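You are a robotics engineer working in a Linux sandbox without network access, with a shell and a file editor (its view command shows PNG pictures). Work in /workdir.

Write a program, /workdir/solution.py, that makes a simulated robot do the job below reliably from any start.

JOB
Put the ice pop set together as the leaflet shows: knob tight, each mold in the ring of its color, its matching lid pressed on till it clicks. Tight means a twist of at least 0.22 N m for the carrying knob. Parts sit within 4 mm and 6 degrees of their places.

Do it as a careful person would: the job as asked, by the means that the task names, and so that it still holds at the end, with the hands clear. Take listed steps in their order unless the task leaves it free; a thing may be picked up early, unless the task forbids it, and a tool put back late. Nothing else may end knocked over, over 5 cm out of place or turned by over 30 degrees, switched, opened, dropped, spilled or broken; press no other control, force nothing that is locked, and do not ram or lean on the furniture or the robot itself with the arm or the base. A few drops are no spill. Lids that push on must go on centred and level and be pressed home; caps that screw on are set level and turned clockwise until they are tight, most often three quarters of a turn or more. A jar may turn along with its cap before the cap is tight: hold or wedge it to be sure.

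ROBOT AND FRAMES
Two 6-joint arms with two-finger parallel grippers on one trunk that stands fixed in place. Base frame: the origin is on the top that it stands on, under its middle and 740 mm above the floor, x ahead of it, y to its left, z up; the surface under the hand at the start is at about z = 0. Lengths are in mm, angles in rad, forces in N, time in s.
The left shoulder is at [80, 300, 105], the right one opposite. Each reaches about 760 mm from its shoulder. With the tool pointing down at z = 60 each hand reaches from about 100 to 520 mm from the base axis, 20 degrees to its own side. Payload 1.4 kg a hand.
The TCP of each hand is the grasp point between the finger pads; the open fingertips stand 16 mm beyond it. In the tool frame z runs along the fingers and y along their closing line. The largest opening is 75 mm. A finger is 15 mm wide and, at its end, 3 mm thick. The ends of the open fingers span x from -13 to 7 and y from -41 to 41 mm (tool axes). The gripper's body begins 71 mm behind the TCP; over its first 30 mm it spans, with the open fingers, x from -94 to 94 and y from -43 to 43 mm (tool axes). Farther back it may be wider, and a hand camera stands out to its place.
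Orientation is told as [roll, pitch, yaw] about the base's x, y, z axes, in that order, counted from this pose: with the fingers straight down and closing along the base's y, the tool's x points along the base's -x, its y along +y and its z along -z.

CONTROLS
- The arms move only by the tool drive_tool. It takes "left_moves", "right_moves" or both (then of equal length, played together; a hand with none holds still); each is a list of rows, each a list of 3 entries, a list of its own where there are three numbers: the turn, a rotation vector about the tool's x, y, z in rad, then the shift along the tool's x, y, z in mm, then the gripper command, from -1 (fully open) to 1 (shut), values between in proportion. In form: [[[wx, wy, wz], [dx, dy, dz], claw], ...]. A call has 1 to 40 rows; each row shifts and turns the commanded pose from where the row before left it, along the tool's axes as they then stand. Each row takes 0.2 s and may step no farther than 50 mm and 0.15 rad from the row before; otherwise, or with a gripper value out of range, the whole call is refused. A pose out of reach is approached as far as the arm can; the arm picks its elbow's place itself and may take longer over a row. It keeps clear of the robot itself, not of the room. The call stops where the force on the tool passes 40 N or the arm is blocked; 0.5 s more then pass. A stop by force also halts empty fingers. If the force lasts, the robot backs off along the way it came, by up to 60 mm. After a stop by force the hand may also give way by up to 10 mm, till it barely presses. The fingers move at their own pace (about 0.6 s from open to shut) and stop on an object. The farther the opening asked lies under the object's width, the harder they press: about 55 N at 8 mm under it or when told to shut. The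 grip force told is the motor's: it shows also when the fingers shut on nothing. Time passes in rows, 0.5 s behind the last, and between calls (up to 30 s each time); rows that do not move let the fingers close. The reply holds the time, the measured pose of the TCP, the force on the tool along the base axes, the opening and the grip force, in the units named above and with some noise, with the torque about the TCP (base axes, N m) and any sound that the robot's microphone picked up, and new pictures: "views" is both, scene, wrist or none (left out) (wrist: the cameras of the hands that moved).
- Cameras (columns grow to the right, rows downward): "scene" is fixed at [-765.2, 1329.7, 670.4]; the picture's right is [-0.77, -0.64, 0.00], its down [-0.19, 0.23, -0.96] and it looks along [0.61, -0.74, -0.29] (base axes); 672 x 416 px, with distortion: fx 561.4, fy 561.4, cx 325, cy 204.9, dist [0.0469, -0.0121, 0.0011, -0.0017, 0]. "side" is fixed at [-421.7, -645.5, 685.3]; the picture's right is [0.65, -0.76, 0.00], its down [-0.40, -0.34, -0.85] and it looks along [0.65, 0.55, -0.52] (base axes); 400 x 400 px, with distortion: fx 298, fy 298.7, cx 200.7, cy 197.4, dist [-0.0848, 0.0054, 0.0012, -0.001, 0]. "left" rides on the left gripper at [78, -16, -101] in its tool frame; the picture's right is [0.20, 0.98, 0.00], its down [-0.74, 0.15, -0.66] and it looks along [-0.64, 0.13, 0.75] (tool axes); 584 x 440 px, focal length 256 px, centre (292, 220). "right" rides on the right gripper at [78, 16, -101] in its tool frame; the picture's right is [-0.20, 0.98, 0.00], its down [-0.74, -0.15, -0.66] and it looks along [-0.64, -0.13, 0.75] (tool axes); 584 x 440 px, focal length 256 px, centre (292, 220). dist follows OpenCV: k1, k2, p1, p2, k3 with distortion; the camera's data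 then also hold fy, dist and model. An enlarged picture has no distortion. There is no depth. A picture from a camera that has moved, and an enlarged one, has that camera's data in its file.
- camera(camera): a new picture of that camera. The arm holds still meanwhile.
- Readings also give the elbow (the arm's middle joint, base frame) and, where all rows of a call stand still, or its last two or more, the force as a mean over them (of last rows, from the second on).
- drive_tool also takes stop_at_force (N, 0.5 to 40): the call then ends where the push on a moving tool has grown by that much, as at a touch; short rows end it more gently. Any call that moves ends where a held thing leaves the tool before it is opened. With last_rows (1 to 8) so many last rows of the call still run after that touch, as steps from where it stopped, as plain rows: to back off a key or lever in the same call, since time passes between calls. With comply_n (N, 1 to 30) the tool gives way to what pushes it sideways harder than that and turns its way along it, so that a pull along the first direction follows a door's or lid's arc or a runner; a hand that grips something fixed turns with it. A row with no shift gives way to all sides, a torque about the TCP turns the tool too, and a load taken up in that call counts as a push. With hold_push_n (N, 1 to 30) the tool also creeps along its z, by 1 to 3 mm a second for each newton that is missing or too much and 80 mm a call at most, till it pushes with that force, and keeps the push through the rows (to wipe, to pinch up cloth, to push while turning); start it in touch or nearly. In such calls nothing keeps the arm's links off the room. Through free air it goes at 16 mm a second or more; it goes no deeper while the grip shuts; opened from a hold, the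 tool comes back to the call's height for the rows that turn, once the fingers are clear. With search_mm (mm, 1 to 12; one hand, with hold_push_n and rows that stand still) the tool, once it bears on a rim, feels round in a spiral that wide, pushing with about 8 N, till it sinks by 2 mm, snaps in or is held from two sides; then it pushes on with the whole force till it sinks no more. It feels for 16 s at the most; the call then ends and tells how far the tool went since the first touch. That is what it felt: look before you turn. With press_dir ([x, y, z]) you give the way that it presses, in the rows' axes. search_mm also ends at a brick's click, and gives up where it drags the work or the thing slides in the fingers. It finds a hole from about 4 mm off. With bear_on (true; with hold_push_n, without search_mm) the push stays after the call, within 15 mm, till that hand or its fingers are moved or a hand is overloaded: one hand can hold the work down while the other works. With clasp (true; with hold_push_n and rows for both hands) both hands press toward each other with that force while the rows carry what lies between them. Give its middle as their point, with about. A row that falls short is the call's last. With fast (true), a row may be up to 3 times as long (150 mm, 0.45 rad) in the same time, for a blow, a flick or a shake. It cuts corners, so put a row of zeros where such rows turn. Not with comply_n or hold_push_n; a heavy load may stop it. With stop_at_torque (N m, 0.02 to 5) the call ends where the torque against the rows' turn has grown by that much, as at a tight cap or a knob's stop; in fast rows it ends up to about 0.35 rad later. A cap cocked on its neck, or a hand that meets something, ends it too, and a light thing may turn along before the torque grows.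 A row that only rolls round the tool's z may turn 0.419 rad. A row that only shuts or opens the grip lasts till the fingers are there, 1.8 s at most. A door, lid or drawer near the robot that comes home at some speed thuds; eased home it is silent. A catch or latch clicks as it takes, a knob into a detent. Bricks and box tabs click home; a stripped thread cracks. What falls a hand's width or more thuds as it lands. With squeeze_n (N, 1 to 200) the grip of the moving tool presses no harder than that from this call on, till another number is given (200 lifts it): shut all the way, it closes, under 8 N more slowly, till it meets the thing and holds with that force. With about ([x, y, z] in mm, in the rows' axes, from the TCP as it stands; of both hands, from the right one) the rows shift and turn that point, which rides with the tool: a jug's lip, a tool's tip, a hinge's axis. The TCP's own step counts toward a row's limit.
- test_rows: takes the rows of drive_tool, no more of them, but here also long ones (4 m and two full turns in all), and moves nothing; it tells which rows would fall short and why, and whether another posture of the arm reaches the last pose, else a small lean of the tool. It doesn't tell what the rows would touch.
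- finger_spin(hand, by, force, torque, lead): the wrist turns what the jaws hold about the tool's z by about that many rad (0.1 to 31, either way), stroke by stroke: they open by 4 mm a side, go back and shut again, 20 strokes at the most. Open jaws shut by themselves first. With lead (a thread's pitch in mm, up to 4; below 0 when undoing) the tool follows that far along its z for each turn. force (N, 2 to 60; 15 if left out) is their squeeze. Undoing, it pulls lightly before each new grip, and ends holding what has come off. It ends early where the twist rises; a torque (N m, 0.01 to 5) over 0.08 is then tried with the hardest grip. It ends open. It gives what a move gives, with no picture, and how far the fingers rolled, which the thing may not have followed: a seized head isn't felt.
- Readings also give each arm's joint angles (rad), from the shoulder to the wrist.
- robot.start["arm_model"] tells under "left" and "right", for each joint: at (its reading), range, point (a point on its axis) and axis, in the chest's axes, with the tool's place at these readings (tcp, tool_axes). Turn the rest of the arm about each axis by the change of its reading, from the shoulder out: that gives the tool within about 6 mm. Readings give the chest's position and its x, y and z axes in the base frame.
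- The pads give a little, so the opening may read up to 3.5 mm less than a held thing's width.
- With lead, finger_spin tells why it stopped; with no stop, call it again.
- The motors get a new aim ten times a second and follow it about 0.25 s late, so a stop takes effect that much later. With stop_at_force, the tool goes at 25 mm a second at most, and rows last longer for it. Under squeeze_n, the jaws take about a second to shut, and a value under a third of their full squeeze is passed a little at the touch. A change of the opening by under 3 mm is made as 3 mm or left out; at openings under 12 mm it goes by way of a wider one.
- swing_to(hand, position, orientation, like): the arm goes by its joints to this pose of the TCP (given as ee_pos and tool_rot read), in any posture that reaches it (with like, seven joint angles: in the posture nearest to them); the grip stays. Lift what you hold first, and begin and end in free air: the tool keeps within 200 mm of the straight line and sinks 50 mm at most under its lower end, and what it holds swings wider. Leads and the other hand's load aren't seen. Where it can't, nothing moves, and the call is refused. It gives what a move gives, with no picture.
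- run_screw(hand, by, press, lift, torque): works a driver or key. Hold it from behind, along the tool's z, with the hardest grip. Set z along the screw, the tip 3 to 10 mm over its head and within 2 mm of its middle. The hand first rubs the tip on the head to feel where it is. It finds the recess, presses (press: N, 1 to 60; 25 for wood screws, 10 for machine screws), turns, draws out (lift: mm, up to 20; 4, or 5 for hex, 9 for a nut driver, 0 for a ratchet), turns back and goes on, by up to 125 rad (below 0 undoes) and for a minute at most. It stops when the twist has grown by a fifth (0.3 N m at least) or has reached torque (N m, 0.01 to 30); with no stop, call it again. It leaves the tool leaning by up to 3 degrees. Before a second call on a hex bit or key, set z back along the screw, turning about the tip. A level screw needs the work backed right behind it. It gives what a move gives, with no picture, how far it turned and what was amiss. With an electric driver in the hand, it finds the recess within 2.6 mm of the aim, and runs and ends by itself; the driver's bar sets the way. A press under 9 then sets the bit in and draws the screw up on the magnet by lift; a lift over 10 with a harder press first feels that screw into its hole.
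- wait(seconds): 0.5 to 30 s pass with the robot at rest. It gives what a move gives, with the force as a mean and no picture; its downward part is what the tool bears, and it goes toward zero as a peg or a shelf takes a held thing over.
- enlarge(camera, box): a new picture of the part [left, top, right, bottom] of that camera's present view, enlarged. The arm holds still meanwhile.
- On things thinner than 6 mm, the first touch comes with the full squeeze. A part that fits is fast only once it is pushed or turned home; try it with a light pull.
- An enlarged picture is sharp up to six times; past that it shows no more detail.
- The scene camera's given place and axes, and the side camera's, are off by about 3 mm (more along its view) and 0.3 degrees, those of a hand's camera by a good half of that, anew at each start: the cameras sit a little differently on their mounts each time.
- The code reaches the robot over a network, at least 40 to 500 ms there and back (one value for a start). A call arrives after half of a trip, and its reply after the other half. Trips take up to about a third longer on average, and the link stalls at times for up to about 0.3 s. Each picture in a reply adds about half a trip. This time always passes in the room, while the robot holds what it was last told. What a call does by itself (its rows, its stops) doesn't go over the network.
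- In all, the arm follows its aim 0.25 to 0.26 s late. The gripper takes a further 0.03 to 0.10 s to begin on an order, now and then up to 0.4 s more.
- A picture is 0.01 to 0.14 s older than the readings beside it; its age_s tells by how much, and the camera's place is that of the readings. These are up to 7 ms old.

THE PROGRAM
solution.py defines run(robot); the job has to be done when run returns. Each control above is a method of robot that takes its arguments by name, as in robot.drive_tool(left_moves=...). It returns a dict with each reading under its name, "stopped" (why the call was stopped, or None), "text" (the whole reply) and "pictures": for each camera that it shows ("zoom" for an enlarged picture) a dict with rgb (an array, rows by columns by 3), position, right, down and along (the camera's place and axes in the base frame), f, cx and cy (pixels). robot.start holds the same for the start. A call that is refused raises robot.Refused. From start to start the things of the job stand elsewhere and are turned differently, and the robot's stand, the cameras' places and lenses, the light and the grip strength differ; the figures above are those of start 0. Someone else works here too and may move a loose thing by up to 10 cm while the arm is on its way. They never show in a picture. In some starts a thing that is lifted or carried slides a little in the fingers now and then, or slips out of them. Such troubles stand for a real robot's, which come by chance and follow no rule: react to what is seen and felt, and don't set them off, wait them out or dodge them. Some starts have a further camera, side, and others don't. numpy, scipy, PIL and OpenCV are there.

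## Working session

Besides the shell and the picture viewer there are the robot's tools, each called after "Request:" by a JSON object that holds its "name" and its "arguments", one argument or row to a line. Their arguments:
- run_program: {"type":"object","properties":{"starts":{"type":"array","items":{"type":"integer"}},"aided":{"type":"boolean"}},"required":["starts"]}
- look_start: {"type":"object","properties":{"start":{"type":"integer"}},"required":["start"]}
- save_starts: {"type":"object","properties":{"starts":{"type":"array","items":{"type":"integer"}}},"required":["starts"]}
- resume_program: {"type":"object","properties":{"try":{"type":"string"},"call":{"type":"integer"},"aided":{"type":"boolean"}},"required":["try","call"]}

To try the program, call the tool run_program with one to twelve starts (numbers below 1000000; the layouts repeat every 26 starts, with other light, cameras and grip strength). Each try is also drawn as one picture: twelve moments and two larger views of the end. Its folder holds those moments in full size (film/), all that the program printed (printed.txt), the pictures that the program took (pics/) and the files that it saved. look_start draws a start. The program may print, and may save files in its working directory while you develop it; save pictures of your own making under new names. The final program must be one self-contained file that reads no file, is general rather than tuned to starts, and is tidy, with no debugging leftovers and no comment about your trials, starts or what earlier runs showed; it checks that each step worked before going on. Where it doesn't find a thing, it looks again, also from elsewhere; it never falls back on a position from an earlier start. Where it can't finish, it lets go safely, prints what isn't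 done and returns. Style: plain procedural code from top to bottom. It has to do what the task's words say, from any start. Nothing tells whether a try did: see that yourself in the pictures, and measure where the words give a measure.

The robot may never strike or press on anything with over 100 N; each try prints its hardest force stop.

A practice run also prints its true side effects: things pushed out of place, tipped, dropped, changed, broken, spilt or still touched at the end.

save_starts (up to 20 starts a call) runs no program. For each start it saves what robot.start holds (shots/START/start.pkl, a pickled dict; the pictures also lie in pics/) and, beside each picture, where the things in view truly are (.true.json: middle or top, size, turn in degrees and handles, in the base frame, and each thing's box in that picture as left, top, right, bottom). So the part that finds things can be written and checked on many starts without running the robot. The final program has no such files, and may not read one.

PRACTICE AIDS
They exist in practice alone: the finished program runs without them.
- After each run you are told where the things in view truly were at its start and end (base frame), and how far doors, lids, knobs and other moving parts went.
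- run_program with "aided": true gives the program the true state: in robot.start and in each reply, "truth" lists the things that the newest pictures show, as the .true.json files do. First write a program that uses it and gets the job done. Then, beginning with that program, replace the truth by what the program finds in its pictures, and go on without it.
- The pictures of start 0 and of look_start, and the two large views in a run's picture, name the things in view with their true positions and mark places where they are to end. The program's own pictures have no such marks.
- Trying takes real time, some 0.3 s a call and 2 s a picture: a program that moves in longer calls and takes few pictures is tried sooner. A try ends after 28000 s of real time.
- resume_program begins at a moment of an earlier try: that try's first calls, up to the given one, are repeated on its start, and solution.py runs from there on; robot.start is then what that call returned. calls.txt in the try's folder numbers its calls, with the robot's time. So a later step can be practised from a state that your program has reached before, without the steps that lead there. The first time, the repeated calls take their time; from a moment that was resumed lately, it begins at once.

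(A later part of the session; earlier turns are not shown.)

```bash
cd /workdir && cat src/p1_geometry.py src/p2_shapes.py src/p3_motion.py
```

```text
"""Puts the ice pop set together: carrier, knob, molds and lids, in the leaflet's order.

Lengths are in mm, angles in rad. Poses are 4 x 4 matrices in the base frame; the z axis of
a part is its own axis, pointing up once the part is in its place.
"""
import cv2
import numpy as np
from scipy.spatial.transform import Rotation

HANDS = ('left', 'right')
COLORS = ('red', 'orange', 'yellow', 'green', 'blue', 'purple')
UP = np.array([0.0, 0.0, 1.0])

world = {}  # the robot, its newest readings and the filter that calibrates the arms
arms = {}  # by hand: command, grip, load, friction
things = {}  # by name: kind, shape, pose and the way it rests


# ---------------------------------------------------------------- poses

def unit(v):
    v = np.asarray(v, float)
    return v / (np.linalg.norm(v, axis=-1, keepdims=True) + 1e-12)


def shift(x, y=None, z=None):
    """Pure shift by a vector or by three numbers; arrays give arrays of poses."""
    v = np.asarray(x, float) if y is None else np.stack(np.broadcast_arrays(x, y, z), -1)
    T = np.tile(np.eye(4), v.shape[:-1] + (1, 1))
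    T[..., :3, 3] = v
    return T


def turn(axis, angle):
    """Pure turn about 'x', 'y' or 'z'; an array of angles gives an array of poses."""
    i, j = {'x': (1, 2), 'y': (2, 0), 'z': (0, 1)}[axis]
    T = np.tile(np.eye(4), np.shape(angle) + (1, 1))
    T[..., i, i] = T[..., j, j] = np.cos(angle)
    T[..., j, i] = np.sin(angle)
    T[..., i, j] = -np.sin(angle)
    return T


def inverse(T):
    return np.linalg.inv(T)


def pose_of(rotation, position):
    T = shift(position)
    T[:3, :3] = rotation.as_matrix()
    return T


def apply(T, points):
    """Points (n x 3) carried by one pose or by each of several."""
    return np.asarray(points, float) @ np.swapaxes(T[..., :3, :3], -1, -2) + T[..., None, :3, 3]


def nudge(T, step):
    """The pose shifted by step[:3] and turned about its own origin by step[3:], in base axes."""
    out = T.copy()
    out[..., :3, :3] = cv2.Rodrigues(np.array(step[3:], float))[0] @ T[..., :3, :3]
    out[..., :3, 3] += step[:3]
    return out


def gap(T, to):
    """The nudge that takes one pose to another."""
    return np.r_[to[:3, 3] - T[:3, 3], Rotation.from_matrix(to[:3, :3] @ T[:3, :3].T).as_rotvec()]


def angle_between(u, v):
    return np.arccos(np.clip(unit(u) @ unit(v), -1, 1))


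def aligned(T, axis):
    """The pose turned the shortest way about its origin till its z lies along the axis."""
    about = np.cross(T[:3, 2], axis) + 1e-9 * T[:3, 0]
    return nudge(T, np.r_[0, 0, 0, unit(about) * angle_between(T[:3, 2], axis)])


def azimuth(v):
    return np.arctan2(v[..., 1], v[..., 0])


def grid(*axes):
    """All combinations of the given values, as one flat array for each."""
    return [a.ravel() for a in np.meshgrid(*axes, indexing='ij')]


# ---------------------------------------------------------------- the arms

DOWN = np.diag([-1.0, 1.0, -1.0, 1.0])  # the tool at zero roll, pitch and yaw
SHOULDER, UPPER_ARM, FOREARM, WRIST, TOOL = 20.0, 264.0, (245.0, 60.0), 74.0, (44.0, 0.0, 166.3)
LOWER = np.array([-2.58, -1.536, 0.45, -1.536, -1.536, -2.059])
UPPER = np.array([2.58, 2.059, 3.054, 1.536, 1.536, 2.059])
STIFFNESS = np.array([80.0, 80, 80, 10, 10, 10])  # N m per rad


def chain(q):
    """Frames of the six joints and of the tool, from the foot of the arm, for joint angles q."""
    q = np.asarray(q, float)
    frames = [turn('z', q[..., 0])]
    frames.append(frames[-1] @ shift(SHOULDER, 0, 0) @ turn('y', q[..., 1]))
    frames.append(frames[-1] @ shift(0, 0, UPPER_ARM) @ turn('y', q[..., 2] - np.pi / 2))
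    frames.append(frames[-1] @ shift(FOREARM[0], 0, FOREARM[1]) @ turn('y', q[..., 3] - np.pi / 2))
    frames.append(frames[-1] @ shift(0, 0, -WRIST) @ turn('x', q[..., 4]))
    frames.append(frames[-1] @ turn('z', q[..., 5]))
    frames.append(frames[-1] @ DOWN @ shift(TOOL))
    return np.stack(frames, -3)


def joint_axes(frames):
    return np.stack([frames[..., j, :3, k] for j, k in enumerate((2, 1, 1, 1, 0, 2))], -2)


def solve(T):
    """Joint angles for tool poses given from the foot of the arm; see slack for their reach."""
    wrist = (T @ shift(-np.array(TOOL)))[..., :3, 3]
    yaw = azimuth(wrist)
    M = turn('z', -yaw) @ T @ DOWN
    pitch = np.arctan2(M[..., 0, 2], M[..., 2, 2])
    r = np.hypot(wrist[..., 0], wrist[..., 1]) - SHOULDER + WRIST * np.sin(pitch)
    z = wrist[..., 2] + WRIST * np.cos(pitch)
    d = np.hypot(r, z)
    cosine = (UPPER_ARM ** 2 + d * d - np.dot(FOREARM, FOREARM)) / (2 * UPPER_ARM * d)
    lean = np.arctan2(r, z) - np.arccos(np.clip(cosine, -1, 1))
    fore = np.arctan2(UPPER_ARM * np.cos(lean) - z, r - UPPER_ARM * np.sin(lean))
    fore = fore + np.arctan2(FOREARM[1], FOREARM[0])
    return np.stack([yaw, lean, fore - lean + np.pi / 2, pitch - fore + np.pi / 2,
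                     np.arcsin(np.clip(-M[..., 1, 2], -1, 1)),
                     np.arctan2(M[..., 1, 0], M[..., 1, 1])], -1)


def weight_torques(frames):
    """Torque (N m) of the arm's own weight about each joint."""
    at = frames[..., :3, 3]
    roll = at[..., 5, :] + 70 * frames[..., 6, :3, 2] + 10 * frames[..., 6, :3, 0]
    middles = [(at[..., j, :] + at[..., j + 1, :]) / 2 for j in (1, 2, 3)] + [at[..., 4, :], roll]
    axes = joint_axes(frames)
    torque = np.zeros(axes.shape[:-1])
    for last, (kg, middle) in enumerate(zip((1.47, 0.98, 0.47, 0.4, 0.7), middles), 2):
        lever = middle[..., None, :] - at[..., :last, :]
        torque[..., :last] += 9.81e-3 * kg * np.cross(axes[..., :last, :], lever)[..., 2] * -1
    return torque


def twists(axes, points, pivot):
    """Shift of the pivot and turn (6 x n) for unit turns about the axes through the points."""
    return np.c_[np.cross(axes, pivot - points), axes].T


# ---------------------------------------------------------------- calibration

# The readings come from the motors, so a Kalman filter learns from the pictures how each arm
# truly lies: joint offsets, give under its weight, place of its foot, place of its camera,
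# and a small remainder that holds only near the present posture. The things' poses are in it too.
OFFSET, GIVE, FOOT, MOUNT, REMAINDER = (slice(6 * i, 6 * i + 6) for i in range(5))
PER_ARM = 30
ERROR_MEAN = np.r_[np.zeros(6), np.radians([0, 0.05, 0.04, 0.22, 0.85, 2.3]),
                   0, 0, -3, 0, -0.012, 0, np.zeros(12)]
ERROR_SPREAD = np.r_[np.radians([1, 1, 1.2, 2.5, 2, 1.5, 0.001, 0.05, 0.07, 0.15, 0.3, 0.8]),
                     8, 5, 4, 0.007, 0.007, 0.005, 2, 2, 2.5, 0.003, 0.003, 0.003,
                     0.6, 0.6, 0.6, 0.0025, 0.0025, 0.0025]
FIT_FLOOR = np.diag([0.3, 0.3, 0.3, 0.002, 0.002, 0.002]) ** 2


def errors(hand):
    return world['errors'][HANDS.index(hand)]


def foot(hand):
    return nudge(arms[hand]['foot'], errors(hand)[FOOT])


def joint_error(hand, q):
    return errors(hand)[OFFSET] + errors(hand)[GIVE] * weight_torques(chain(q))


def true_frames(hand, q):
    """Where the joints and the tool truly are when the motors read q."""
    frames = foot(hand) @ chain(q + joint_error(hand, q))
    frames[..., 6, :, :] = nudge(frames[..., 6, :, :], errors(hand)[REMAINDER])
    return frames


def true_tool(hand, q=None):
    return true_frames(hand, arms[hand]['q'] if q is None else q)[..., 6, :, :]


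def joints_for(hand, T):
    """Motor readings that truly put the tool at these poses."""
    q = solve(inverse(foot(hand)) @ nudge(T, -errors(hand)[REMAINDER]))
    return q - joint_error(hand, q - errors(hand)[OFFSET])


def slack(q):
    """How far the joints stay from their ends; negative where out of reach."""
    return np.minimum((q - LOWER) * (1, 1, 0.3, 1, 1, 1), UPPER - q).min(-1)  # a straight elbow gains little


def camera_pose(hand, q):
    return true_tool(hand, q) @ nudge(arms[hand]['mount'], errors(hand)[MOUNT])


def sensitivity(view, pivot, name=None):
    """How the filter's unknowns move a thing, about the pivot, relative to the view's camera."""
    hand = view['hand']
    frames = true_frames(hand, view['q'])
    tool = frames[6]
    joints = twists(joint_axes(frames), frames[:6, :3, 3], pivot)
    blocks = [joints, joints * weight_torques(frames)]
    for axes, point in ((np.eye(3), foot(hand)), (tool[:3, :3].T, view['pose']), (np.eye(3), tool)):
        blocks += [np.r_[axes.T, np.zeros((3, 3))], twists(axes, point[:3, 3], pivot)]
    H = np.zeros((6, len(world['spread'])))
    first = PER_ARM * HANDS.index(hand)
    H[:, first:first + PER_ARM] = -np.hstack(blocks)
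    if name:
        H[:, things[name]['slot']] = np.eye(6)
    return H


def forget_remainder(hand, q):
    """The farther the arm has moved since its last picture, the less of the remainder holds."""
    keep = 0.97 * np.exp(-np.sum((q - arms[hand]['q_seen']) ** 2) / 0.3)
    arms[hand]['q_seen'] = q
    rows = PER_ARM * HANDS.index(hand) + np.arange(PER_ARM)[REMAINDER]
    P = world['spread']
    errors(hand)[REMAINDER] *= keep
    P[rows] *= keep
    P[:, rows] *= keep
    P[rows, rows] += (1 - keep ** 2) * ERROR_SPREAD[REMAINDER] ** 2


def assume(name, pose, spread):
    """Start afresh on a thing's pose, with the given standard deviations."""
    slot, P = things[name]['slot'], world['spread']
    things[name]['pose'] = pose
    P[slot] = 0
    P[:, slot] = 0
    P[slot, slot] = np.diag(np.square(spread))


def loosen(names, sideways, twist):
    """Allow that things have slid together, and turned about the first, by about this much."""
    G = np.zeros((len(world['spread']), 3))
    for name in names:
        G[things[name]['slot']] = np.c_[np.eye(6)[:, :2] * sideways, twist * twists(
            UP[None], things[names[0]]['pose'][:3, 3], things[name]['pose'][:3, 3])]
    world['spread'] += G @ G.T


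def update(H, weight, pull):
    """One step of the filter, for a measure of H times its unknowns with this weight and weighted miss."""
    P = world['spread']
    gain = P @ H.T @ inverse(np.eye(6) + weight @ (H @ P @ H.T + FIT_FLOOR))
    step = gain @ pull
    P -= gain @ weight @ H @ P
    P[:] = (P + P.T) / 2
    world['errors'] += step[:2 * PER_ARM].reshape(2, PER_ARM)
    for thing in things.values():
        if thing['pose'] is not None:
            thing['pose'] = nudge(thing['pose'], step[thing['slot']])


def tie(name, base, seat, play):
    """Take into the filter that a part sits in a seat on another thing, with this much play."""
    H = np.zeros((6, len(world['spread'])))
    H[:, things[name]['slot']] = np.eye(6)
    H[:, things[base]['slot']] = -np.c_[np.eye(6)[:, :3], twists(np.eye(3), things[base]['pose'][:3, 3], seat[:3, 3])]
    pose, weight = things[name]['pose'], np.diag(np.r_[np.power(play, -2.0), 0])
    update(H, weight, weight @ gap(pose, shift(seat[:3, 3] - pose[:3, 3]) @ aligned(pose, seat[:3, 2])))


def learn(view, name, fit):
    """Take a fit into the filter."""
    update(sensitivity(view, things[name]['pose'][:3, 3], name), fit['weight'], fit['pull'])
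    view['pose'] = camera_pose(view['hand'], view['q'])


# ---------------------------------------------------------------- shapes

WOOD, WHITE, BLACK, PLAIN = 6, 7, 8, 9  # paints after the six colors; PLAIN has no outline
RING_CIRCLE = 62.0
PLATE_TOP, MOLD_SEAT, CARRIER_SEAT, STUD_TOP = 10.0, 11.0, 55.0, 89.0
MOLD_HEIGHT, LID_SHOULDER, LID_TOP = 95.0, 57.0, 60.3

# The two things with corners, as their lowest and highest corner.
BOXES = {'holder': np.array([(-62, -105, 0), (62, 105, 58)], float),
         'leaflet': np.array([(0, -210, 0), (3, 210, 305)], float)}

# Room that a round thing takes, as drums (r, z0, z1) about its axis.
DRUMS = {'stand': [(90, 0, 15), (18, 0, 69), (4, 0, STUD_TOP)],
         'carrier': [(87, 0, 5), (19, 0, 18)],
         'knob': [(18, 0, 4), (13.7, 0, 60)],
         'mold': [(16.3, 0, 35), (18, 35, 65), (19.5, 65, MOLD_HEIGHT)],
         'lid': [(3.7, 0, 50), (16.6, 50, 57), (23.8, 57, LID_TOP), (8, 60, 96)]}

# Ways to rest: height of the origin, tilt of the axis and the turns worth trying (degrees).
ROUND = range(0, 360, 15)
RESTS = {'stand': [(0, 0, range(0, 360, 8))],
         'holder': [(0, 0, range(0, 180, 6))],
         'leaflet': [(0, 30, range(-20, 21, 4))],
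         'carrier': [(0, 0, range(0, 60, 6))],
         'knob': [(18, 94, ROUND), (0, 0, [0])],
         'mold': [(0, 0, [0]), (14.2, 86.8, ROUND)],
         'lid': [(2.6, 71.3, ROUND), (46.5, 116, ROUND), (8, 0, [0])]}

# Sections (z, x0, x1, thickness) of a finger, and the palm's corners, in tool axes.
FINGER = np.array([(16, -8, 7, 3), (0, -16, 7, 7), (-25, -34, 7, 14), (-45, -54, 7, 20),
                   (-66, -92, 7, 26)], float)
PALM = np.array([(-94, -41, -95), (3, 41, -66)], float)


def rest_pose(height, tilt, yaw):
    return turn('z', np.radians(yaw)) @ shift(0, 0, height) @ turn('y', np.radians(tilt))


def ring_place(i):
    """Place of the ring of the i-th color on the stand."""
    return turn('z', -i * np.pi / 3) @ shift(RING_CIRCLE, 0, 0)


def circle(r, z, count=8, at=(0, 0)):
    a = np.arange(count) * 2 * np.pi / count
    return np.c_[at[0] + r * np.cos(a), at[1] + r * np.sin(a), np.full(count, float(z))]


def corners(box):
    return np.column_stack(grid(*np.transpose(box)))


def finger_corners(side, opening):
    return np.array([(x, side * (opening / 2 + y), z) for z, x0, x1, thick in FINGER
                     for x in (x0, x1) for y in (0, thick)])


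def lathe(profile, paint, at=(0, 0)):
    """Faces (x, y, r0, z0, r1, z1, paint) of a profile of (r, z) points turned about an axis."""
    return [(at[0], at[1], *a, *b, paint) for a, b in zip(profile, profile[1:])]


def faces_of(kind, paint):
    faces = []
    if kind == 'stand':
        faces = lathe([(0, 0), (90, 0), (90, PLATE_TOP), (18, PLATE_TOP), (18, CARRIER_SEAT),
                       (13, CARRIER_SEAT), (12, 69), (4, 69), (4, STUD_TOP), (0, STUD_TOP)], PLAIN)
        ring = [(22.3, 0), (22.3, 6.9), (18.2, 6.9), (16.05, 4.75), (16.05, 0)]
        for i in range(6):
            faces += lathe([(r, z + PLATE_TOP) for r, z in ring], i, ring_place(i)[:2, 3])
    elif kind == 'carrier':
        faces = lathe([(19, 4.9), (19, 18), (12.5, 18), (12.5, 0), (39, 0), (39, 4.9)], PLAIN)
        faces += lathe([(39, 4.9), (19, 4.9)], WHITE)
        for i in range(6):
            at = ring_place(i)[:2, 3]
            faces += lathe([(19.6, 4), (19.6, 0), (25.6, 0), (25.6, 5)], PLAIN, at)
            faces += lathe([(25.6, 5), (20.6, 5), (19.6, 4)], WHITE, at)
    elif kind == 'knob':
        faces = lathe([(0, 0), (18, 0), (18, 3.8), (11.8, 3.8), (11.8, 20), (13.7, 28.7),
                       (13.7, 58), (11.7, 60), (0, 60)], BLACK)
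    elif kind == 'mold':
        faces = lathe([(0, 0), (13, 0), (14.25, 1.2), (19.5, MOLD_HEIGHT), (17.5, MOLD_HEIGHT),
                       (12.5, 3), (0, 3)], paint)
    elif kind == 'lid':
        faces = lathe([(0, 0), (2.2, 0), (3.7, 3), (3.7, 50)], WHITE)
        faces += lathe([(3.7, 50), (15.3, 50), (16.6, 52), (16.6, LID_SHOULDER), (22.8, LID_SHOULDER),
                        (23.8, LID_TOP), (6.4, LID_TOP), (8, 92.5), (5.9, 96), (0, 96)], paint)
    return np.array(faces, float).reshape(-1, 7)


def probes_of(kind, paint):
    """Groups (points, paint, weight) on and beside a thing, for the rough search."""
    rings = [ring_place(i)[:2, 3] for i in range(6)]
    if kind == 'stand':
        return [group for i, at in enumerate(rings) for group in
                ((circle(19, 13, 6, at), i, 0.25), (circle(0, 10, 1, at), i, -0.12))]
    if kind == 'carrier':
        gaps = apply(turn('z', np.pi / 6), circle(72, 5, 6))
        return [(np.vstack([circle(22.6, 5, 6, at) for at in rings] + [circle(30, 5, 6)]), paint, 1),
                (np.vstack([circle(RING_CIRCLE, 5, 6), circle(97, 5, 6), gaps]), paint, -1)]
    if kind == 'holder':
        inner, outer = (np.column_stack(grid([-x, x], [-y, -y / 2, 0, y / 2, y], [54]))
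                        for x, y in ((54, 97), (80, 125)))
        return [(np.vstack([inner, inner * (1, 1, 0.1)]), paint, 1), (outer, paint, -0.6)]
    if kind == 'leaflet':
        inner, outer = (np.vstack([np.column_stack(grid([0], np.linspace(-y, y, 10), [z])),
                                   np.column_stack(grid([0], [-y, y], [40, 80, 130, 200]))])
                        for y, z in ((197, 14), (228, -16)))
        return [(inner, paint, 1), (outer, paint, -1)]
    if kind == 'knob':
        return [(np.vstack([circle(14, 2, 6), circle(9, 28, 6), circle(10, 55, 6)]), paint, 1),
                (np.vstack([circle(27, -4), circle(24, 30), circle(22, 68)]), paint, -1)]
    if kind == 'mold':
        return [(np.vstack([circle(11, 4, 6), circle(13, 48, 6), circle(16, 91, 6)]), paint, 1),
                (np.vstack([circle(24, 0, 6), circle(30, 98, 6)]), paint, -0.4)]
    stick = np.array([(0, 0, z) for z in (6, 16, 26)], float)
    return [(circle(20, 59), paint, 0.5), (stick + (0, 0, 65), paint, 0.4), (circle(33, 59, 6), paint, -0.3),
            (stick, WHITE, 0.25), (circle(12, 14, 4), WHITE, -0.25)]


def list_things():
    kinds = [('stand', 'stand', PLAIN), ('holder', 'holder', WOOD), ('leaflet', 'leaflet', WHITE),
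             ('carrier', 'carrier', WHITE), ('knob', 'knob', BLACK)]
    kinds += [(f'{color} {kind}', kind, i) for kind in ('mold', 'lid') for i, color in enumerate(COLORS)]
    for number, (name, kind, paint) in enumerate(kinds):
        first = 2 * PER_ARM + 6 * number
        things[name] = dict(kind=kind, paint=paint, faces=faces_of(kind, paint), slot=slice(first, first + 6),
                            pose=None, last=None, votes=0, troubles=0,
                            handled=False, placed=False, clicked=False, fast=False)
    world['spread'] = np.diag(np.r_[ERROR_SPREAD, ERROR_SPREAD, np.ones(6 * len(things))] ** 2)


def known(*but):
    return [name for name, thing in things.items() if thing['pose'] is not None and name not in but]


def on_stand():
    """The stand and the parts that are in their places on it."""
    return ['stand'] + [name for name, thing in things.items() if thing['placed']]


def base_of(name):
    """The thing that a part sits on."""
    return name.replace('lid', 'mold') if things[name]['kind'] == 'lid' else 'stand'


def goal_of(name):
    """Where a part belongs."""
    thing, base = things[name], things[base_of(name)]['pose']
    if thing['kind'] == 'mold':
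        return base @ ring_place(thing['paint']) @ shift(0, 0, MOLD_SEAT)
    height = {'carrier': CARRIER_SEAT, 'knob': CARRIER_SEAT + 18, 'lid': MOLD_HEIGHT - LID_SHOULDER}
    return base @ shift(0, 0, height[thing['kind']])


def move_stand(pose):
    """Give the stand a new pose, with all that is on it."""
    step = pose @ inverse(things['stand']['pose'])
    for name in on_stand():
        things[name]['pose'] = step @ things[name]['pose']


def lose(name):
    """A thing isn't where it was thought to be."""
    thing = things[name]
    thing.update(last=thing['pose'][:3, 3], votes=0)
    if name != 'stand' or len(on_stand()) == 1 and not things['carrier']['handled']:
        thing.update(pose=None, placed=False, fast=False)


def hull_points(name, pose=None):
    """Points that span a thing, in the base frame."""
    thing = things[name]
    if thing['kind'] in BOXES:
        points = corners(BOXES[thing['kind']])
    else:
        points = np.vstack([circle(r, z) for r, *ends in DRUMS[thing['kind']] for z in ends])
    return apply(thing['pose'] if pose is None else pose, points)


# ---------------------------------------------------------------- motion

WIDE = 75.0
FRICTION = np.array([5.0, 9, 11, 9, 7, 8]) * 1e-3  # how far each joint trails its command
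PARKED = np.array([0, -0.55, 1.6, 1.48, 0, 0])


class Trouble(Exception):
    """A step didn't work."""


def read_pose(reply, hand):
    rotation = Rotation.from_euler('xyz', reply[f'{hand}_tool_rot'])
    return pose_of(rotation, reply[f'{hand}_ee_pos']) @ DOWN


def picture_pose(picture):
    axes = np.column_stack([picture['right'], picture['down'], picture['along']])
    return pose_of(Rotation.from_matrix(axes), picture['position'])


def carry_along(hand):
    name = arms[hand]['holds']
    if name:
        things[name]['pose'] = true_tool(hand) @ things[name]['held']


def note(reply):
    for hand, arm in arms.items():
        arm['q'] = solve(inverse(arm['foot']) @ read_pose(reply, hand))
        carry_along(hand)
        arm['opening'] = reply[f'{hand}_opening']
        arm['twist'] = reply[f'{hand}_wrist_torque'][2]
    if world['part'] and any(sound in str(reply.get('heard')) for sound in ('snap', 'click')):
        things[world['part']]['clicked'] = True
    return reply


def read_tool(hand, q):
    """The tool's pose as the robot reckons it from joint angles."""
    return arms[hand]['foot'] @ chain(q)[..., 6, :, :]


def between(a, b, count):
    """Steps from a to b that start and end softly."""
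    share = (1 - np.cos(np.linspace(0, np.pi, count + 1)[1:])) / 2
    return a + share[:, None] * (b - a)


def rows_through(hand, commands):
    """Rows that take the commanded pose through these joint angles."""
    arm, rows = arms[hand], []
    T = read_tool(hand, arm['command'])
    for goal in read_tool(hand, commands):
        whole = gap(T, goal)
        count = int(max(np.linalg.norm(whole[:3]) / 48, np.linalg.norm(whole[3:]) / 0.145)) + 1
        for _ in range(count):
            step = whole.reshape(2, 3) @ T[:3, :3] / count
            rows.append([step[1].round(6).tolist(), step[0].round(4).tolist(), arm['claw']])
            T = nudge(T, whole / count)
    return rows


def command(hand, commands, **options):
    """Send the motors through these joint angles. Returns the last reply."""
    rows = rows_through(hand, np.array(commands))
    for first in range(0, len(rows), 40):
        moves = {f'{hand}_moves': rows[first:first + 40]}
        reply = note(world['robot'].drive_tool(**moves, **options))
        if reply['stopped']:
            arms[hand].update(command=arms[hand]['q'], adrift=True)
            return reply
    arms[hand]['command'] = commands[-1]
    return reply


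def with_lead(hand, path):
    """Commands that make the joints follow a path in spite of their friction."""
    arm = arms[hand]
    lead, last, commands = arm['command'] - arm['q'], arm['q'], []
    for q in path:
        moved = np.abs(q - last) > 1e-3
        lead = np.where(moved, np.where(q > last, *arm['lead']), lead)
        last = np.where(moved, q, last)
        commands.append(np.clip(q + lead, LOWER, UPPER))
    return commands


def follow(hand, path):
    """Move along joint angles through free air, and learn the joints' friction from it."""
    arm = arms[hand]
    before = arm['q'] if len(path) < 4 else path[-4]
    reply = command(hand, with_lead(hand, path))
    if reply['stopped']:
        raise Trouble(f'the {hand} arm was stopped: {reply["stopped"]}')
    trail = np.clip(arm['command'] - arm['q'], -0.035, 0.035)
    for lead, way in zip(arm['lead'], (1, -1)):
        ran = (path[-1] - before) * way > 2e-3
        lead[ran] += 0.5 * (trail - lead)[ran]


def steps_for(hand, a, b, pace=1.0):
    """How many rows a move between two postures takes."""
    d = gap(read_tool(hand, a), read_tool(hand, b))
    need = max(np.linalg.norm(d[:3]) / 36, np.linalg.norm(d[3:]) / 0.1, np.abs(b - a).max() / 0.1)
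    return int(need / pace) + 2


def path_through(hand, postures, pace=1.0):
    """Rows' worth of joint angles from the present posture through the given ones."""
    corners = [arms[hand]['q'], *postures]
    return np.vstack([between(a, b, steps_for(hand, a, b, pace)) for a, b in zip(corners, corners[1:])])


def line_to(hand, T, speed):
    """Joint angles, row by row, that take the tool straight to a true pose at about this speed."""
    here = true_tool(hand)
    whole = gap(here, T)
    count = int(max(np.linalg.norm(whole[:3]), 150 * np.linalg.norm(whole[3:])) / (0.2 * speed)) + 2
    path = joints_for(hand, np.array([nudge(here, step) for step in between(0, whole, count)]))
    if slack(path).min() < -0.01:
        raise Trouble(f'a pose is out of reach of the {hand} arm')
    return path


def slide(hand, T, speed=60):
    follow(hand, line_to(hand, T, speed))


def settle(hand, T, within=1.0, tries=4, point=(0, 0, 0)):
    """Correct the tool's pose till a point that it carries is this near to where it should be."""
    for tried in range(tries + 1):
        here = true_tool(hand)
        miss = (apply(T, [point]) - apply(here, [point]))[0] * (1, 1, 0.5)
        if tried == tries or (np.linalg.norm(miss) < within and np.linalg.norm(gap(here, T)[3:]) < 0.02):
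            return np.linalg.norm(miss)
        slide(hand, T, 15)


def set_grip(hand, opening, **options):
    """Open or shut the fingers while the arm holds still."""
    arms[hand]['claw'] = float(np.clip(1 - 2 * opening / WIDE, -1, 1))
    return command(hand, [arms[hand]['command']], **options)


def resync(hand):
    """After a stop the command is only roughly known; a swing to the present pose sets it anew."""
    arm = arms[hand]
    q = np.clip(arm['q'], LOWER + 0.03, UPPER - 0.03)
    T = read_tool(hand, q)
    angles = Rotation.from_matrix((T @ DOWN)[:3, :3]).as_euler('xyz')
    try:
        note(world['robot'].swing_to(hand=hand, position=T[:3, 3].tolist(), orientation=angles.tolist()))
        arm.update(command=q, adrift=False)
    except world['robot'].Refused:
        pass


def wake_up(robot):
    """Set up what is known at the start."""
    start = robot.start
    world.update(robot=robot, part=None, errors=np.tile(ERROR_MEAN, (2, 1)),
                 bounds=np.array([(0, -400), (520, 400)], float))
    for hand in HANDS:
        axis = np.array(start['arm_model'][hand]['point'][0]) * (1, 1, 0)
        base = shift(axis + np.round(start['chest position']))
        q = solve(inverse(base) @ read_pose(start, hand))
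        mount = inverse(read_pose(start, hand)) @ picture_pose(start['pictures'][hand])
        arms[hand] = dict(foot=base, mount=mount, q_seen=q, command=q, adrift=True, claw=-1.0,
                          lead=np.array([FRICTION, -FRICTION]), holds=None, stays=PARKED,
                          gains=np.ones(3, np.float32))
    note(start)
    list_things()
    for hand in HANDS:
        balance_white(hand, start['pictures'][hand])
```

```bash
cd /workdir && cat src/p4_vision.py
```

```text
# ---------------------------------------------------------------- pictures

# For the six colors and wood: hue and its tolerance (degrees), the least and the full saturation.
HUES = np.array([(0, 15, 0.25, 0.55), (24, 10, 0.3, 0.62), (50, 12, 0.3, 0.62), (127, 40, 0.18, 0.42),
                 (220, 26, 0.25, 0.52), (272, 28, 0.18, 0.42), (36, 14, 0.21, 0.37)], np.float32)


def view_from(hand, q, opening, picture):
    """A picture with its camera's true place in a posture, and a mask of what the robot leaves free."""
    view = dict(hand=hand, q=q, image=picture['rgb'], f=picture['f'],
                centre=np.array([picture['cx'], picture['cy']]) - 0.5)
    view['pose'] = camera_pose(hand, q)
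    fingers = [finger_corners(side, opening) for side in (1, -1)]
    solids = [corners(PALM)] + [finger[k:k + 8] for finger in fingers for k in (0, 4, 8, 12)]
    tool = true_tool(hand, q)
    hidden = silhouette(view, [apply(tool, solid) for solid in solids], 0.016 * view['f'])
    balls = robot_balls(hand)
    for uv, depth, size in zip(*project(view, balls[:, :3]), balls[:, 3]):
        if depth > 2 * size:
            cv2.circle(hidden, uv.astype(int).tolist(), int(0.8 * size * view['f'] / depth), 1, -1)
    view['free'] = hidden == 0
    return view


def view_of(hand, picture):
    arm = arms[hand]
    arm['q'] = solve(inverse(arm['foot']) @ picture_pose(picture) @ inverse(arm['mount']))
    forget_remainder(hand, arm['q'])
    carry_along(hand)
    balanced = picture['rgb'].astype(np.float32) * arm['gains']
    return view_from(hand, arm['q'], arm['opening'], dict(picture, rgb=balanced))


def balance_white(hand, picture):
    """The gripper is gray, so its color in a picture tells the cast of light and camera."""
    view = view_of(hand, picture)
    gripper = cv2.erode((~view['free']).astype(np.uint8), np.ones((21, 21))) > 0
    gripper[:int(view['centre'][1]) + 30] = False
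    gray = view['image'][gripper].mean(0)
    arms[hand]['gains'] *= gray.mean() / gray


def photograph(hand, points=None):
    """A view from the hand's camera, enlarged round the points if there are any."""
    robot, arm = world['robot'], arms[hand]
    if points is None:
        return view_of(hand, robot.camera(camera=hand)['pictures'][hand])
    lens = robot.start['pictures'][hand]
    size = np.array(lens['rgb'].shape[1::-1], float)
    whole = dict(pose=camera_pose(hand, arm['q']), f=lens['f'], centre=size / 2)
    uv = np.clip(project(whole, points)[0], 0, size)
    half = size / 2 * np.clip(((np.ptp(uv, axis=0) + 36) / size).max(), 0.25, 1)
    middle = np.clip((uv.min(0) + uv.max(0)) / 2, half, size - half)
    reply = robot.enlarge(camera=hand, box=np.r_[middle - half, middle + half].tolist())
    return view_of(hand, reply['pictures']['zoom'])


def project(view, points):
    """Pixels and depths of points."""
    local = apply(inverse(view['pose']), points)
    return local[..., :2] / np.maximum(local[..., 2:], 5) * view['f'] + view['centre'], local[..., 2]


def silhouette(view, solids, margin):
    """Mask of convex solids, each given by points, widened by some pixels."""
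    mask = np.zeros(view['image'].shape[:2], np.uint8)
    for points in solids:
        uv, depth = project(view, points)
        if depth.min() > 5:
            hull = cv2.convexHull(np.round(uv).astype(np.int32))
            cv2.fillConvexPoly(mask, hull, 1)
            cv2.polylines(mask, [hull], True, 1, int(2 * margin) + 1)
    return mask


def in_sight(view, uv, depth):
    height, width = view['free'].shape
    inside = (depth > 20) & (uv > 4).all(-1) & (uv < (width - 5, height - 5)).all(-1)
    column, row = np.where(inside, uv.T, 0).astype(int)
    return inside & view['free'][row, column]


def likeness(pixels, paint):
    """How much pixels look like a paint: 0 to 1 for hues, a log of brightness for white and black."""
    hue, saturation, _ = np.moveaxis(cv2.cvtColor(pixels, cv2.COLOR_RGB2HSV), -1, 0)
    wanted, tolerance, least, full = np.moveaxis(HUES[np.minimum(paint, WOOD)], -1, 0)
    off = np.abs((hue - wanted + 180) % 360 - 180)
    colored = np.clip(1.5 - off / tolerance, 0, 1) * np.clip((saturation - least) / (full - least), 0, 1)
    bright = 1.5 * np.log(pixels.mean(-1) + 8)
    return np.where(paint == WHITE, bright - 1.5 * saturation, np.where(paint == BLACK, -bright, colored))


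# ---------------------------------------------------------------- fitting outlines

def cast(view, uv, name, pose):
    """Depth and paint of a thing along the rays through these pixels."""
    thing, local = things[name], inverse(pose) @ view['pose']
    origin = local[:3, 3]
    rays = np.c_[(uv - view['centre']) / view['f'], np.ones(len(uv))] @ local[:3, :3].T + 1e-9
    if thing['kind'] in BOXES:
        ends = (BOXES[thing['kind']] - origin)[:, None] / rays
        enter, leave = ends.min(0).max(-1), ends.max(0).min(-1)
        return np.where((enter < leave) & (enter > 0), enter, np.inf), np.full(len(uv), thing['paint'])
    dx, dy, dz = rays.T[..., None]
    x, y, r0, z0, r1, z1, paint = thing['faces'].T
    ox, oy, flat = origin[0] - x, origin[1] - y, z0 == z1
    slope = (r1 - r0) / np.where(flat, 1, z1 - z0)
    r = r0 + slope * (origin[2] - z0)
    a, b = dx * dx + dy * dy - (slope * dz) ** 2, ox * dx + oy * dy - slope * dz * r
    square = b * b - a * (ox * ox + oy * oy - r * r)
    root = np.sqrt(np.abs(square))
    depth = (z0 - origin[2]) / dz
    off = np.hypot(ox + depth * dx, oy + depth * dy)
    depth = np.where(flat & ((off - r0) * (off - r1) <= 0) & (depth > 0), depth, np.inf)
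    for hit in ((root - b) / a, (-root - b) / a):
        z = origin[2] + hit * dz
        valid = ~flat & (square > 0) & ((z - z0) * (z - z1) <= 0) & (hit > 0)
        depth = np.where(valid, np.minimum(depth, hit), depth)
    return depth.min(1), paint[depth.argmin(1)]


def edge_points(thing, eye, step):
    """Points, tangents and paints along every edge that may be part of a thing's outline."""
    pieces = []
    if thing['kind'] in BOXES:
        ends = corners(BOXES[thing['kind']])
        for i, j in zip(*np.nonzero(np.triu((ends[:, None] != ends).sum(-1) == 1))):
            points = np.linspace(ends[i], ends[j], int(np.linalg.norm(ends[j] - ends[i]) / step) + 2)
            pieces.append((points[1:-1], ends[j] - ends[i], thing['paint']))
    faces = thing['faces'][thing['faces'][:, 6] != PLAIN]
    for x, y, r, z, paint in np.unique(np.r_[faces[:, [0, 1, 2, 3, 6]], faces[:, [0, 1, 4, 5, 6]]], axis=0):
        if r > 0:
            points = circle(r, z, max(8, int(2 * np.pi * r / step)), (x, y))
            pieces.append((points, np.cross(UP, points - (x, y, z)), paint))
    for x, y, r0, z0, r1, z1, paint in faces[np.abs(faces[:, 5] - faces[:, 3]) > step]:
        cosine = (r0 + (r1 - r0) / (z1 - z0) * (eye[2] - z0)) / np.hypot(eye[0] - x, eye[1] - y)
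        for side in (1, -1) if abs(cosine) < 1 else ():
            a = np.arctan2(eye[1] - y, eye[0] - x) + side * np.arccos(cosine)
            low, high = (np.array([x + r * np.cos(a), y + r * np.sin(a), z]) for r, z in ((r0, z0), (r1, z1)))
            points = np.linspace(low, high, int(abs(z1 - z0) / step) + 2)
            pieces.append((points[1:-1], high - low, paint))
    return (np.vstack([points for points, _, _ in pieces]),
            np.vstack([np.broadcast_to(along, points.shape) for points, along, _ in pieces]),
            np.concatenate([np.full(len(points), int(paint)) for points, _, paint in pieces]))


def outline(view, name, pose, others):
    """Visible points of a thing's outline, their outward normals and paints, and their share of it."""
    eye = (inverse(pose) @ view['pose'])[:3, 3]
    step = max(3 * np.linalg.norm(eye) / view['f'], np.ptp(hull_points(name, pose), axis=0).max() / 45)
    points, tangents, paints = edge_points(things[name], eye, step)
    points = apply(pose, points)
    uv, depth = project(view, points)
    along = project(view, points + 1e-3 * unit(tangents) @ pose[:3, :3].T)[0] - uv
    normals = unit(1e3 * along[:, ::-1] * (1, -1))
    aside = 0.12 * view['f'] / np.maximum(depth, 5)[:, None] * normals
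    sides = [cast(view, uv + way * aside, name, pose) for way in (-1, 1)]
    on = [(paint == paints) & (np.abs(hit - depth) < 4) for hit, paint in sides]
    off = [np.isinf(hit) | ((paint != paints) & (hit > depth - 2)) for hit, paint in sides]
    normals[on[1] & off[0]] *= -1
    keep = np.flatnonzero((on[0] & off[1]) | (on[1] & off[0]))
    whole = max(len(keep), 1)
    keep = keep[in_sight(view, uv[keep], depth[keep])]
    for other in others:
        hit, paint = cast(view, uv[keep] + 2.5 * normals[keep], other, things[other]['pose'])
        keep = keep[np.isinf(hit) | ((hit > depth[keep] - 1) & (paint != paints[keep]))]
        keep = keep[cast(view, uv[keep] - 2.5 * normals[keep], other, things[other]['pose'])[0] > depth[keep] - 1]
    return points[keep], normals[keep], paints[keep], len(keep) / whole


def seek_edges(view, uv, normals, paints, reach):
    """How far along each normal the paint ends (pixels), and whether it does."""
    along = np.arange(-reach - 3, reach + 3.01, 0.5)
    where = (uv[:, None] + along[:, None] * normals[:, None]).astype(np.float32)
    pixels = cv2.remap(view['image'], where, None, cv2.INTER_LINEAR, borderMode=cv2.BORDER_REPLICATE)
    like = likeness(pixels, paints[:, None])
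    drop = (like[:, :-12] + like[:, 2:-10] + like[:, 4:-8] - like[:, 8:-4] - like[:, 10:-2] - like[:, 12:]) / 3
    row = np.arange(len(uv))
    best = (drop * np.exp(-0.5 * (along[6:-6] / (reach + 1)) ** 2)).argmax(1)
    found = drop[row, best] > 0.3
    near = pixels[row[:, None], best[:, None] + np.arange(13)]
    profile = (near * unit(near[:, 2] - near[:, 10])[:, None]).sum(-1)
    slope = np.maximum(profile[:, :-2] - profile[:, 2:], 0)
    peak = slope[:, 2:-2].argmax(1)
    mass = slope[row[:, None], peak[:, None] + np.arange(5)]
    mass = np.maximum(mass - 0.3 * mass[:, 2:3], 0) + 1e-6
    return along[best + peak + 3] + 0.5 * mass @ np.arange(-2, 3) / mass.sum(1), found


def overlapping(view, name, pose):
    """The known things that may hide part of this one."""
    def bounds(points):
        uv, depth = project(view, points)
        return uv.min(0) - 15, uv.max(0) + 15, depth.max()
    low, high, _ = bounds(hull_points(name, pose))
    boxes = {other: bounds(hull_points(other)) for other in known(name)}
    return [other for other, (a, b, depth) in boxes.items() if depth > 20 and (a < high).all() and (b > low).all()]


def fit_outline(view, name, start, spread):
    """Fit a thing's outline to the picture, from a pose with this covariance.

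    Gives the pose, how well it fits, and what the picture says about it (weight, pull).
    """
    others, pose = overlapping(view, name, start), start
    prior = np.zeros((7, 7))
    prior[:6, :6] = inverse(spread + FIT_FLOOR)
    scale = view['f'] / np.linalg.norm(start[:3, 3] - view['pose'][:3, 3])
    prior[6, 6] = (0.25 + 0.1 * scale) ** -2  # all edges may seem a little too far out or in
    first = float(np.clip(2 * scale * np.sqrt(np.trace(spread[:3, :3])), 5, 7 + view['f'] / 45))
    for reach in np.round([first, 0.7 * first, 0.45 * first + 1, 3, 2, 2]):
        points, normals, paints, shown = outline(view, name, pose, others)
        if len(points) < 15:
            return dict(pose=pose, good=0.0, shown=0.0, count=0, odd=0.0)
        uv, depth = project(view, points)
        miss, found = seek_edges(view, uv, normals, paints, reach)
        slant = -((uv - view['centre']) * normals).sum(1)
        push = np.c_[normals * view['f'], slant] / depth[:, None] @ view['pose'][:3, :3].T
        J = np.c_[push, np.cross(points - pose[:3, 3], push), np.ones(len(push))]
        come, step = np.r_[gap(start, pose), 0], np.zeros(7)
        for width in np.maximum(reach * np.array([0.7, 0.4, 0.25, 0.2]), 0.6):
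            w = found / (1 + ((miss - J @ step) / width) ** 2) ** 2 * min(1, 60 / len(J)) / width ** 2
            weight, pull = J.T @ (J * w[:, None]), J.T @ (w * miss)
            step = np.linalg.solve(weight + prior, pull - prior @ come)
        pose = nudge(pose, step[:6])
    fits = found & (np.abs(miss - J @ step) < 0.7 + 0.15 * scale)
    pull = pull + weight @ come
    bias = weight[:6, 6] / (weight[6, 6] + prior[6, 6])
    moved = gap(start, pose)
    faint = paints >= WHITE  # shadows and pale grounds swallow black and white edges
    good = np.where(faint, 0.3, 1) @ fits / np.where(faint, 0.3 * 0.75, 1).sum()
    return dict(pose=pose, good=good, shown=shown, count=fits.sum(), odd=moved @ prior[:6, :6] @ moved,
                weight=weight[:6, :6] - np.outer(bias, weight[6, :6]), pull=pull[:6] - bias * pull[6])


# ---------------------------------------------------------------- finding things

CELL = 5.0
ON_TABLE = np.array([12, 12, 0.5, 0.008, 0.008, 0.25])
LEANING = np.array([12, 12, 1.5, 0.08, 0.08, 0.25])
NEAR_PLACE = np.array([4, 4, 4, 0.08, 0.08, 0.1])


def paint_map(view, paint):
    """Likeness to a paint all over the picture; white and black count by contrast."""
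    if paint not in view.setdefault('maps', {}):
        like, free = likeness(view['image'], np.array(paint)), view['free'].astype(np.float32)
        if paint in (WHITE, BLACK):
            like = like - cv2.blur(like * free, (121, 121)) / (cv2.blur(free, (121, 121)) + 1e-3)
            like = np.clip(like, -1, 1) * (cv2.cvtColor(view['image'], cv2.COLOR_RGB2HSV)[..., 1] < 0.5)
        view['maps'][paint] = cv2.GaussianBlur((like * free).astype(np.float32), (0, 0), 1.2)
    return view['maps'][paint]


def search(view, name, low, high):
    """Resting poses between two corners of the table that look like the thing, the best first."""
    thing, layers = things[name], {}
    probes = probes_of(thing['kind'], thing['paint'])
    for part in on_stand()[1:] if name == 'stand' else ():
        if things[part]['paint'] < WOOD:
            seat = inverse(thing['pose']) @ things[part]['pose']
            probes += [(apply(seat, points), paint, weight / 4)
                       for points, paint, weight in probes_of(things[part]['kind'], things[part]['paint'])]
    pad = int(max(np.linalg.norm(points, axis=1).max() for points, _, _ in probes) / CELL) + 2
    size = ((np.array(high) - low) / CELL).astype(int) + 1
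    twins = [hull_points(other) for other in known(name) if things[other]['paint'] == thing['paint'] < WOOD]
    unexplained = silhouette(view, twins, 2) == 0
    cells = np.array(grid(*(low[k] + CELL * np.arange(-pad, size[k] + pad) for k in (0, 1)))).T

    def layer(paint, level):
        if (paint, level) not in layers:
            uv = project(view, np.c_[cells, np.full(len(cells), 6.0 * level)])[0].astype(np.float32)
            layers[paint, level] = cv2.remap(paint_map(view, paint) * unexplained,
                                             uv.reshape(*(size + 2 * pad), 2), None, cv2.INTER_LINEAR)
        return layers[paint, level]

    found = []
    for height, tilt, yaws in RESTS[thing['kind']]:
        scores = np.zeros((len(yaws), *size), np.float32)
        for score, yaw in zip(scores, yaws):
            for points, paint, weight in probes:
                steps = apply(rest_pose(height, tilt, yaw), points) / (CELL, CELL, 6) + (pad, pad, 0)
                for i, j, level in np.round(steps).astype(int).tolist():
                    score += np.float32(weight / len(points)) * layer(paint, level)[i:i + size[0], j:j + size[1]]
        for _ in range(5):
            k, i, j = np.unravel_index(scores.argmax(), scores.shape)
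            spot = shift(low[0] + CELL * i, low[1] + CELL * j, 0)
            found.append((scores[k, i, j], spot @ rest_pose(height, tilt, yaws[k])))
            if abs(tilt - 90) < 10:  # it may as well lie the other way round
                end = turn('z', np.radians(yaws[k])) @ shift(DRUMS[thing['kind']][-1][2], 0, 0)
                found.append((scores[k, i, j], spot @ end @ rest_pose(height, tilt, 180)))
            scores[:, max(i - 5, 0):i + 6, max(j - 5, 0):j + 6] = 0
    found.sort(key=lambda pair: -pair[0])
    return [pose for score, pose in found[:14] if score > max(0.35, 0.6 * found[0][0])]


def rest_spread(name, pose):
    """How little a resting thing's pose is known before its outline is fitted."""
    leans = things[name]['kind'] == 'leaflet' or (things[name]['kind'] == 'lid' and pose[2, 2] > 0.9)
    return LEANING if leans else ON_TABLE


def convincing(fit, least=0.7, shown=0.55):
    return fit['good'] >= least and fit['shown'] >= shown and fit['count'] >= 16 and fit['odd'] < 40


def spread_in(view, name, pose, own=None):
    """Covariance of a thing's pose relative to the camera; own is its spread if it is new."""
    H = sensitivity(view, pose[:3, 3], name if own is None else None)
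    return H @ world['spread'] @ H.T + (0 if own is None else np.diag(own ** 2))


def discover(view, name, low=(-40, -850), high=(740, 850)):
    """Look for a thing anywhere in a part of the table, and in its place if it was handled. True if found."""
    if name == 'stand' and things[name]['pose'] is not None:
        return find_stand_again(view, low, high)
    guesses, best = [(pose, rest_spread(name, pose), 0.55) for pose in search(view, name, low, high)], None
    if things[name]['handled']:
        guesses.append((goal_of(name) @ shift(0, 0, 3), NEAR_PLACE, 0.3))
    for pose, spread, shown in guesses:
        fit = fit_outline(view, name, pose, spread_in(view, name, pose, spread))
        if convincing(fit, 0.7, shown) and (best is None or fit['good'] > best[2]['good']):
            best = pose, spread, fit
    if best:
        assume(name, *best[:2])
        learn(view, name, best[2])
    return best is not None


def confirm(view, name, least=0.65, shown=0.3):
    """Refine a known thing's pose. True if it is there, False if not, None if it can't be told."""
    pose = things[name]['pose']
    fit = fit_outline(view, name, pose, spread_in(view, name, pose))
    if convincing(fit, least, shown):
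        learn(view, name, fit)
        return True
    return False if fit['shown'] > 0.6 and (fit['good'] < 0.5 or fit['odd'] >= 40) else None


def confirm_stand(view, sideways=1.5, twist=0.02):
    """Refine the stand with the parts on it, which may have slid together. Gives the names of those seen."""
    loosen(on_stand(), sideways, twist)
    seen = [name for name in on_stand() if confirm(view, name, shown=0.15)]
    return seen + ['stand'] if set(seen) - {'knob'} else []


def find_stand_again(view, low, high):
    """Look for the stand, with all that is on it, in a part of the table. True if it is found."""
    before = things['stand']['pose']
    guesses, counts = [before] + search(view, 'stand', low, high), []
    for guess in guesses:
        move_stand(guess)
        poses = {name: things[name]['pose'] for name in on_stand() if things[name]['paint'] not in (WHITE, BLACK)}
        fits = [fit_outline(view, name, pose, spread_in(view, name, pose, ON_TABLE / 2)) for name, pose in poses.items()]
        counts.append(sum(fit['count'] for fit in fits if convincing(fit, 0.7, 0.15)))
    found = max(counts) > 60
    move_stand(guesses[np.argmax(counts)] if found else before)
    return found and bool(confirm_stand(view, 8, 0.12))
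```

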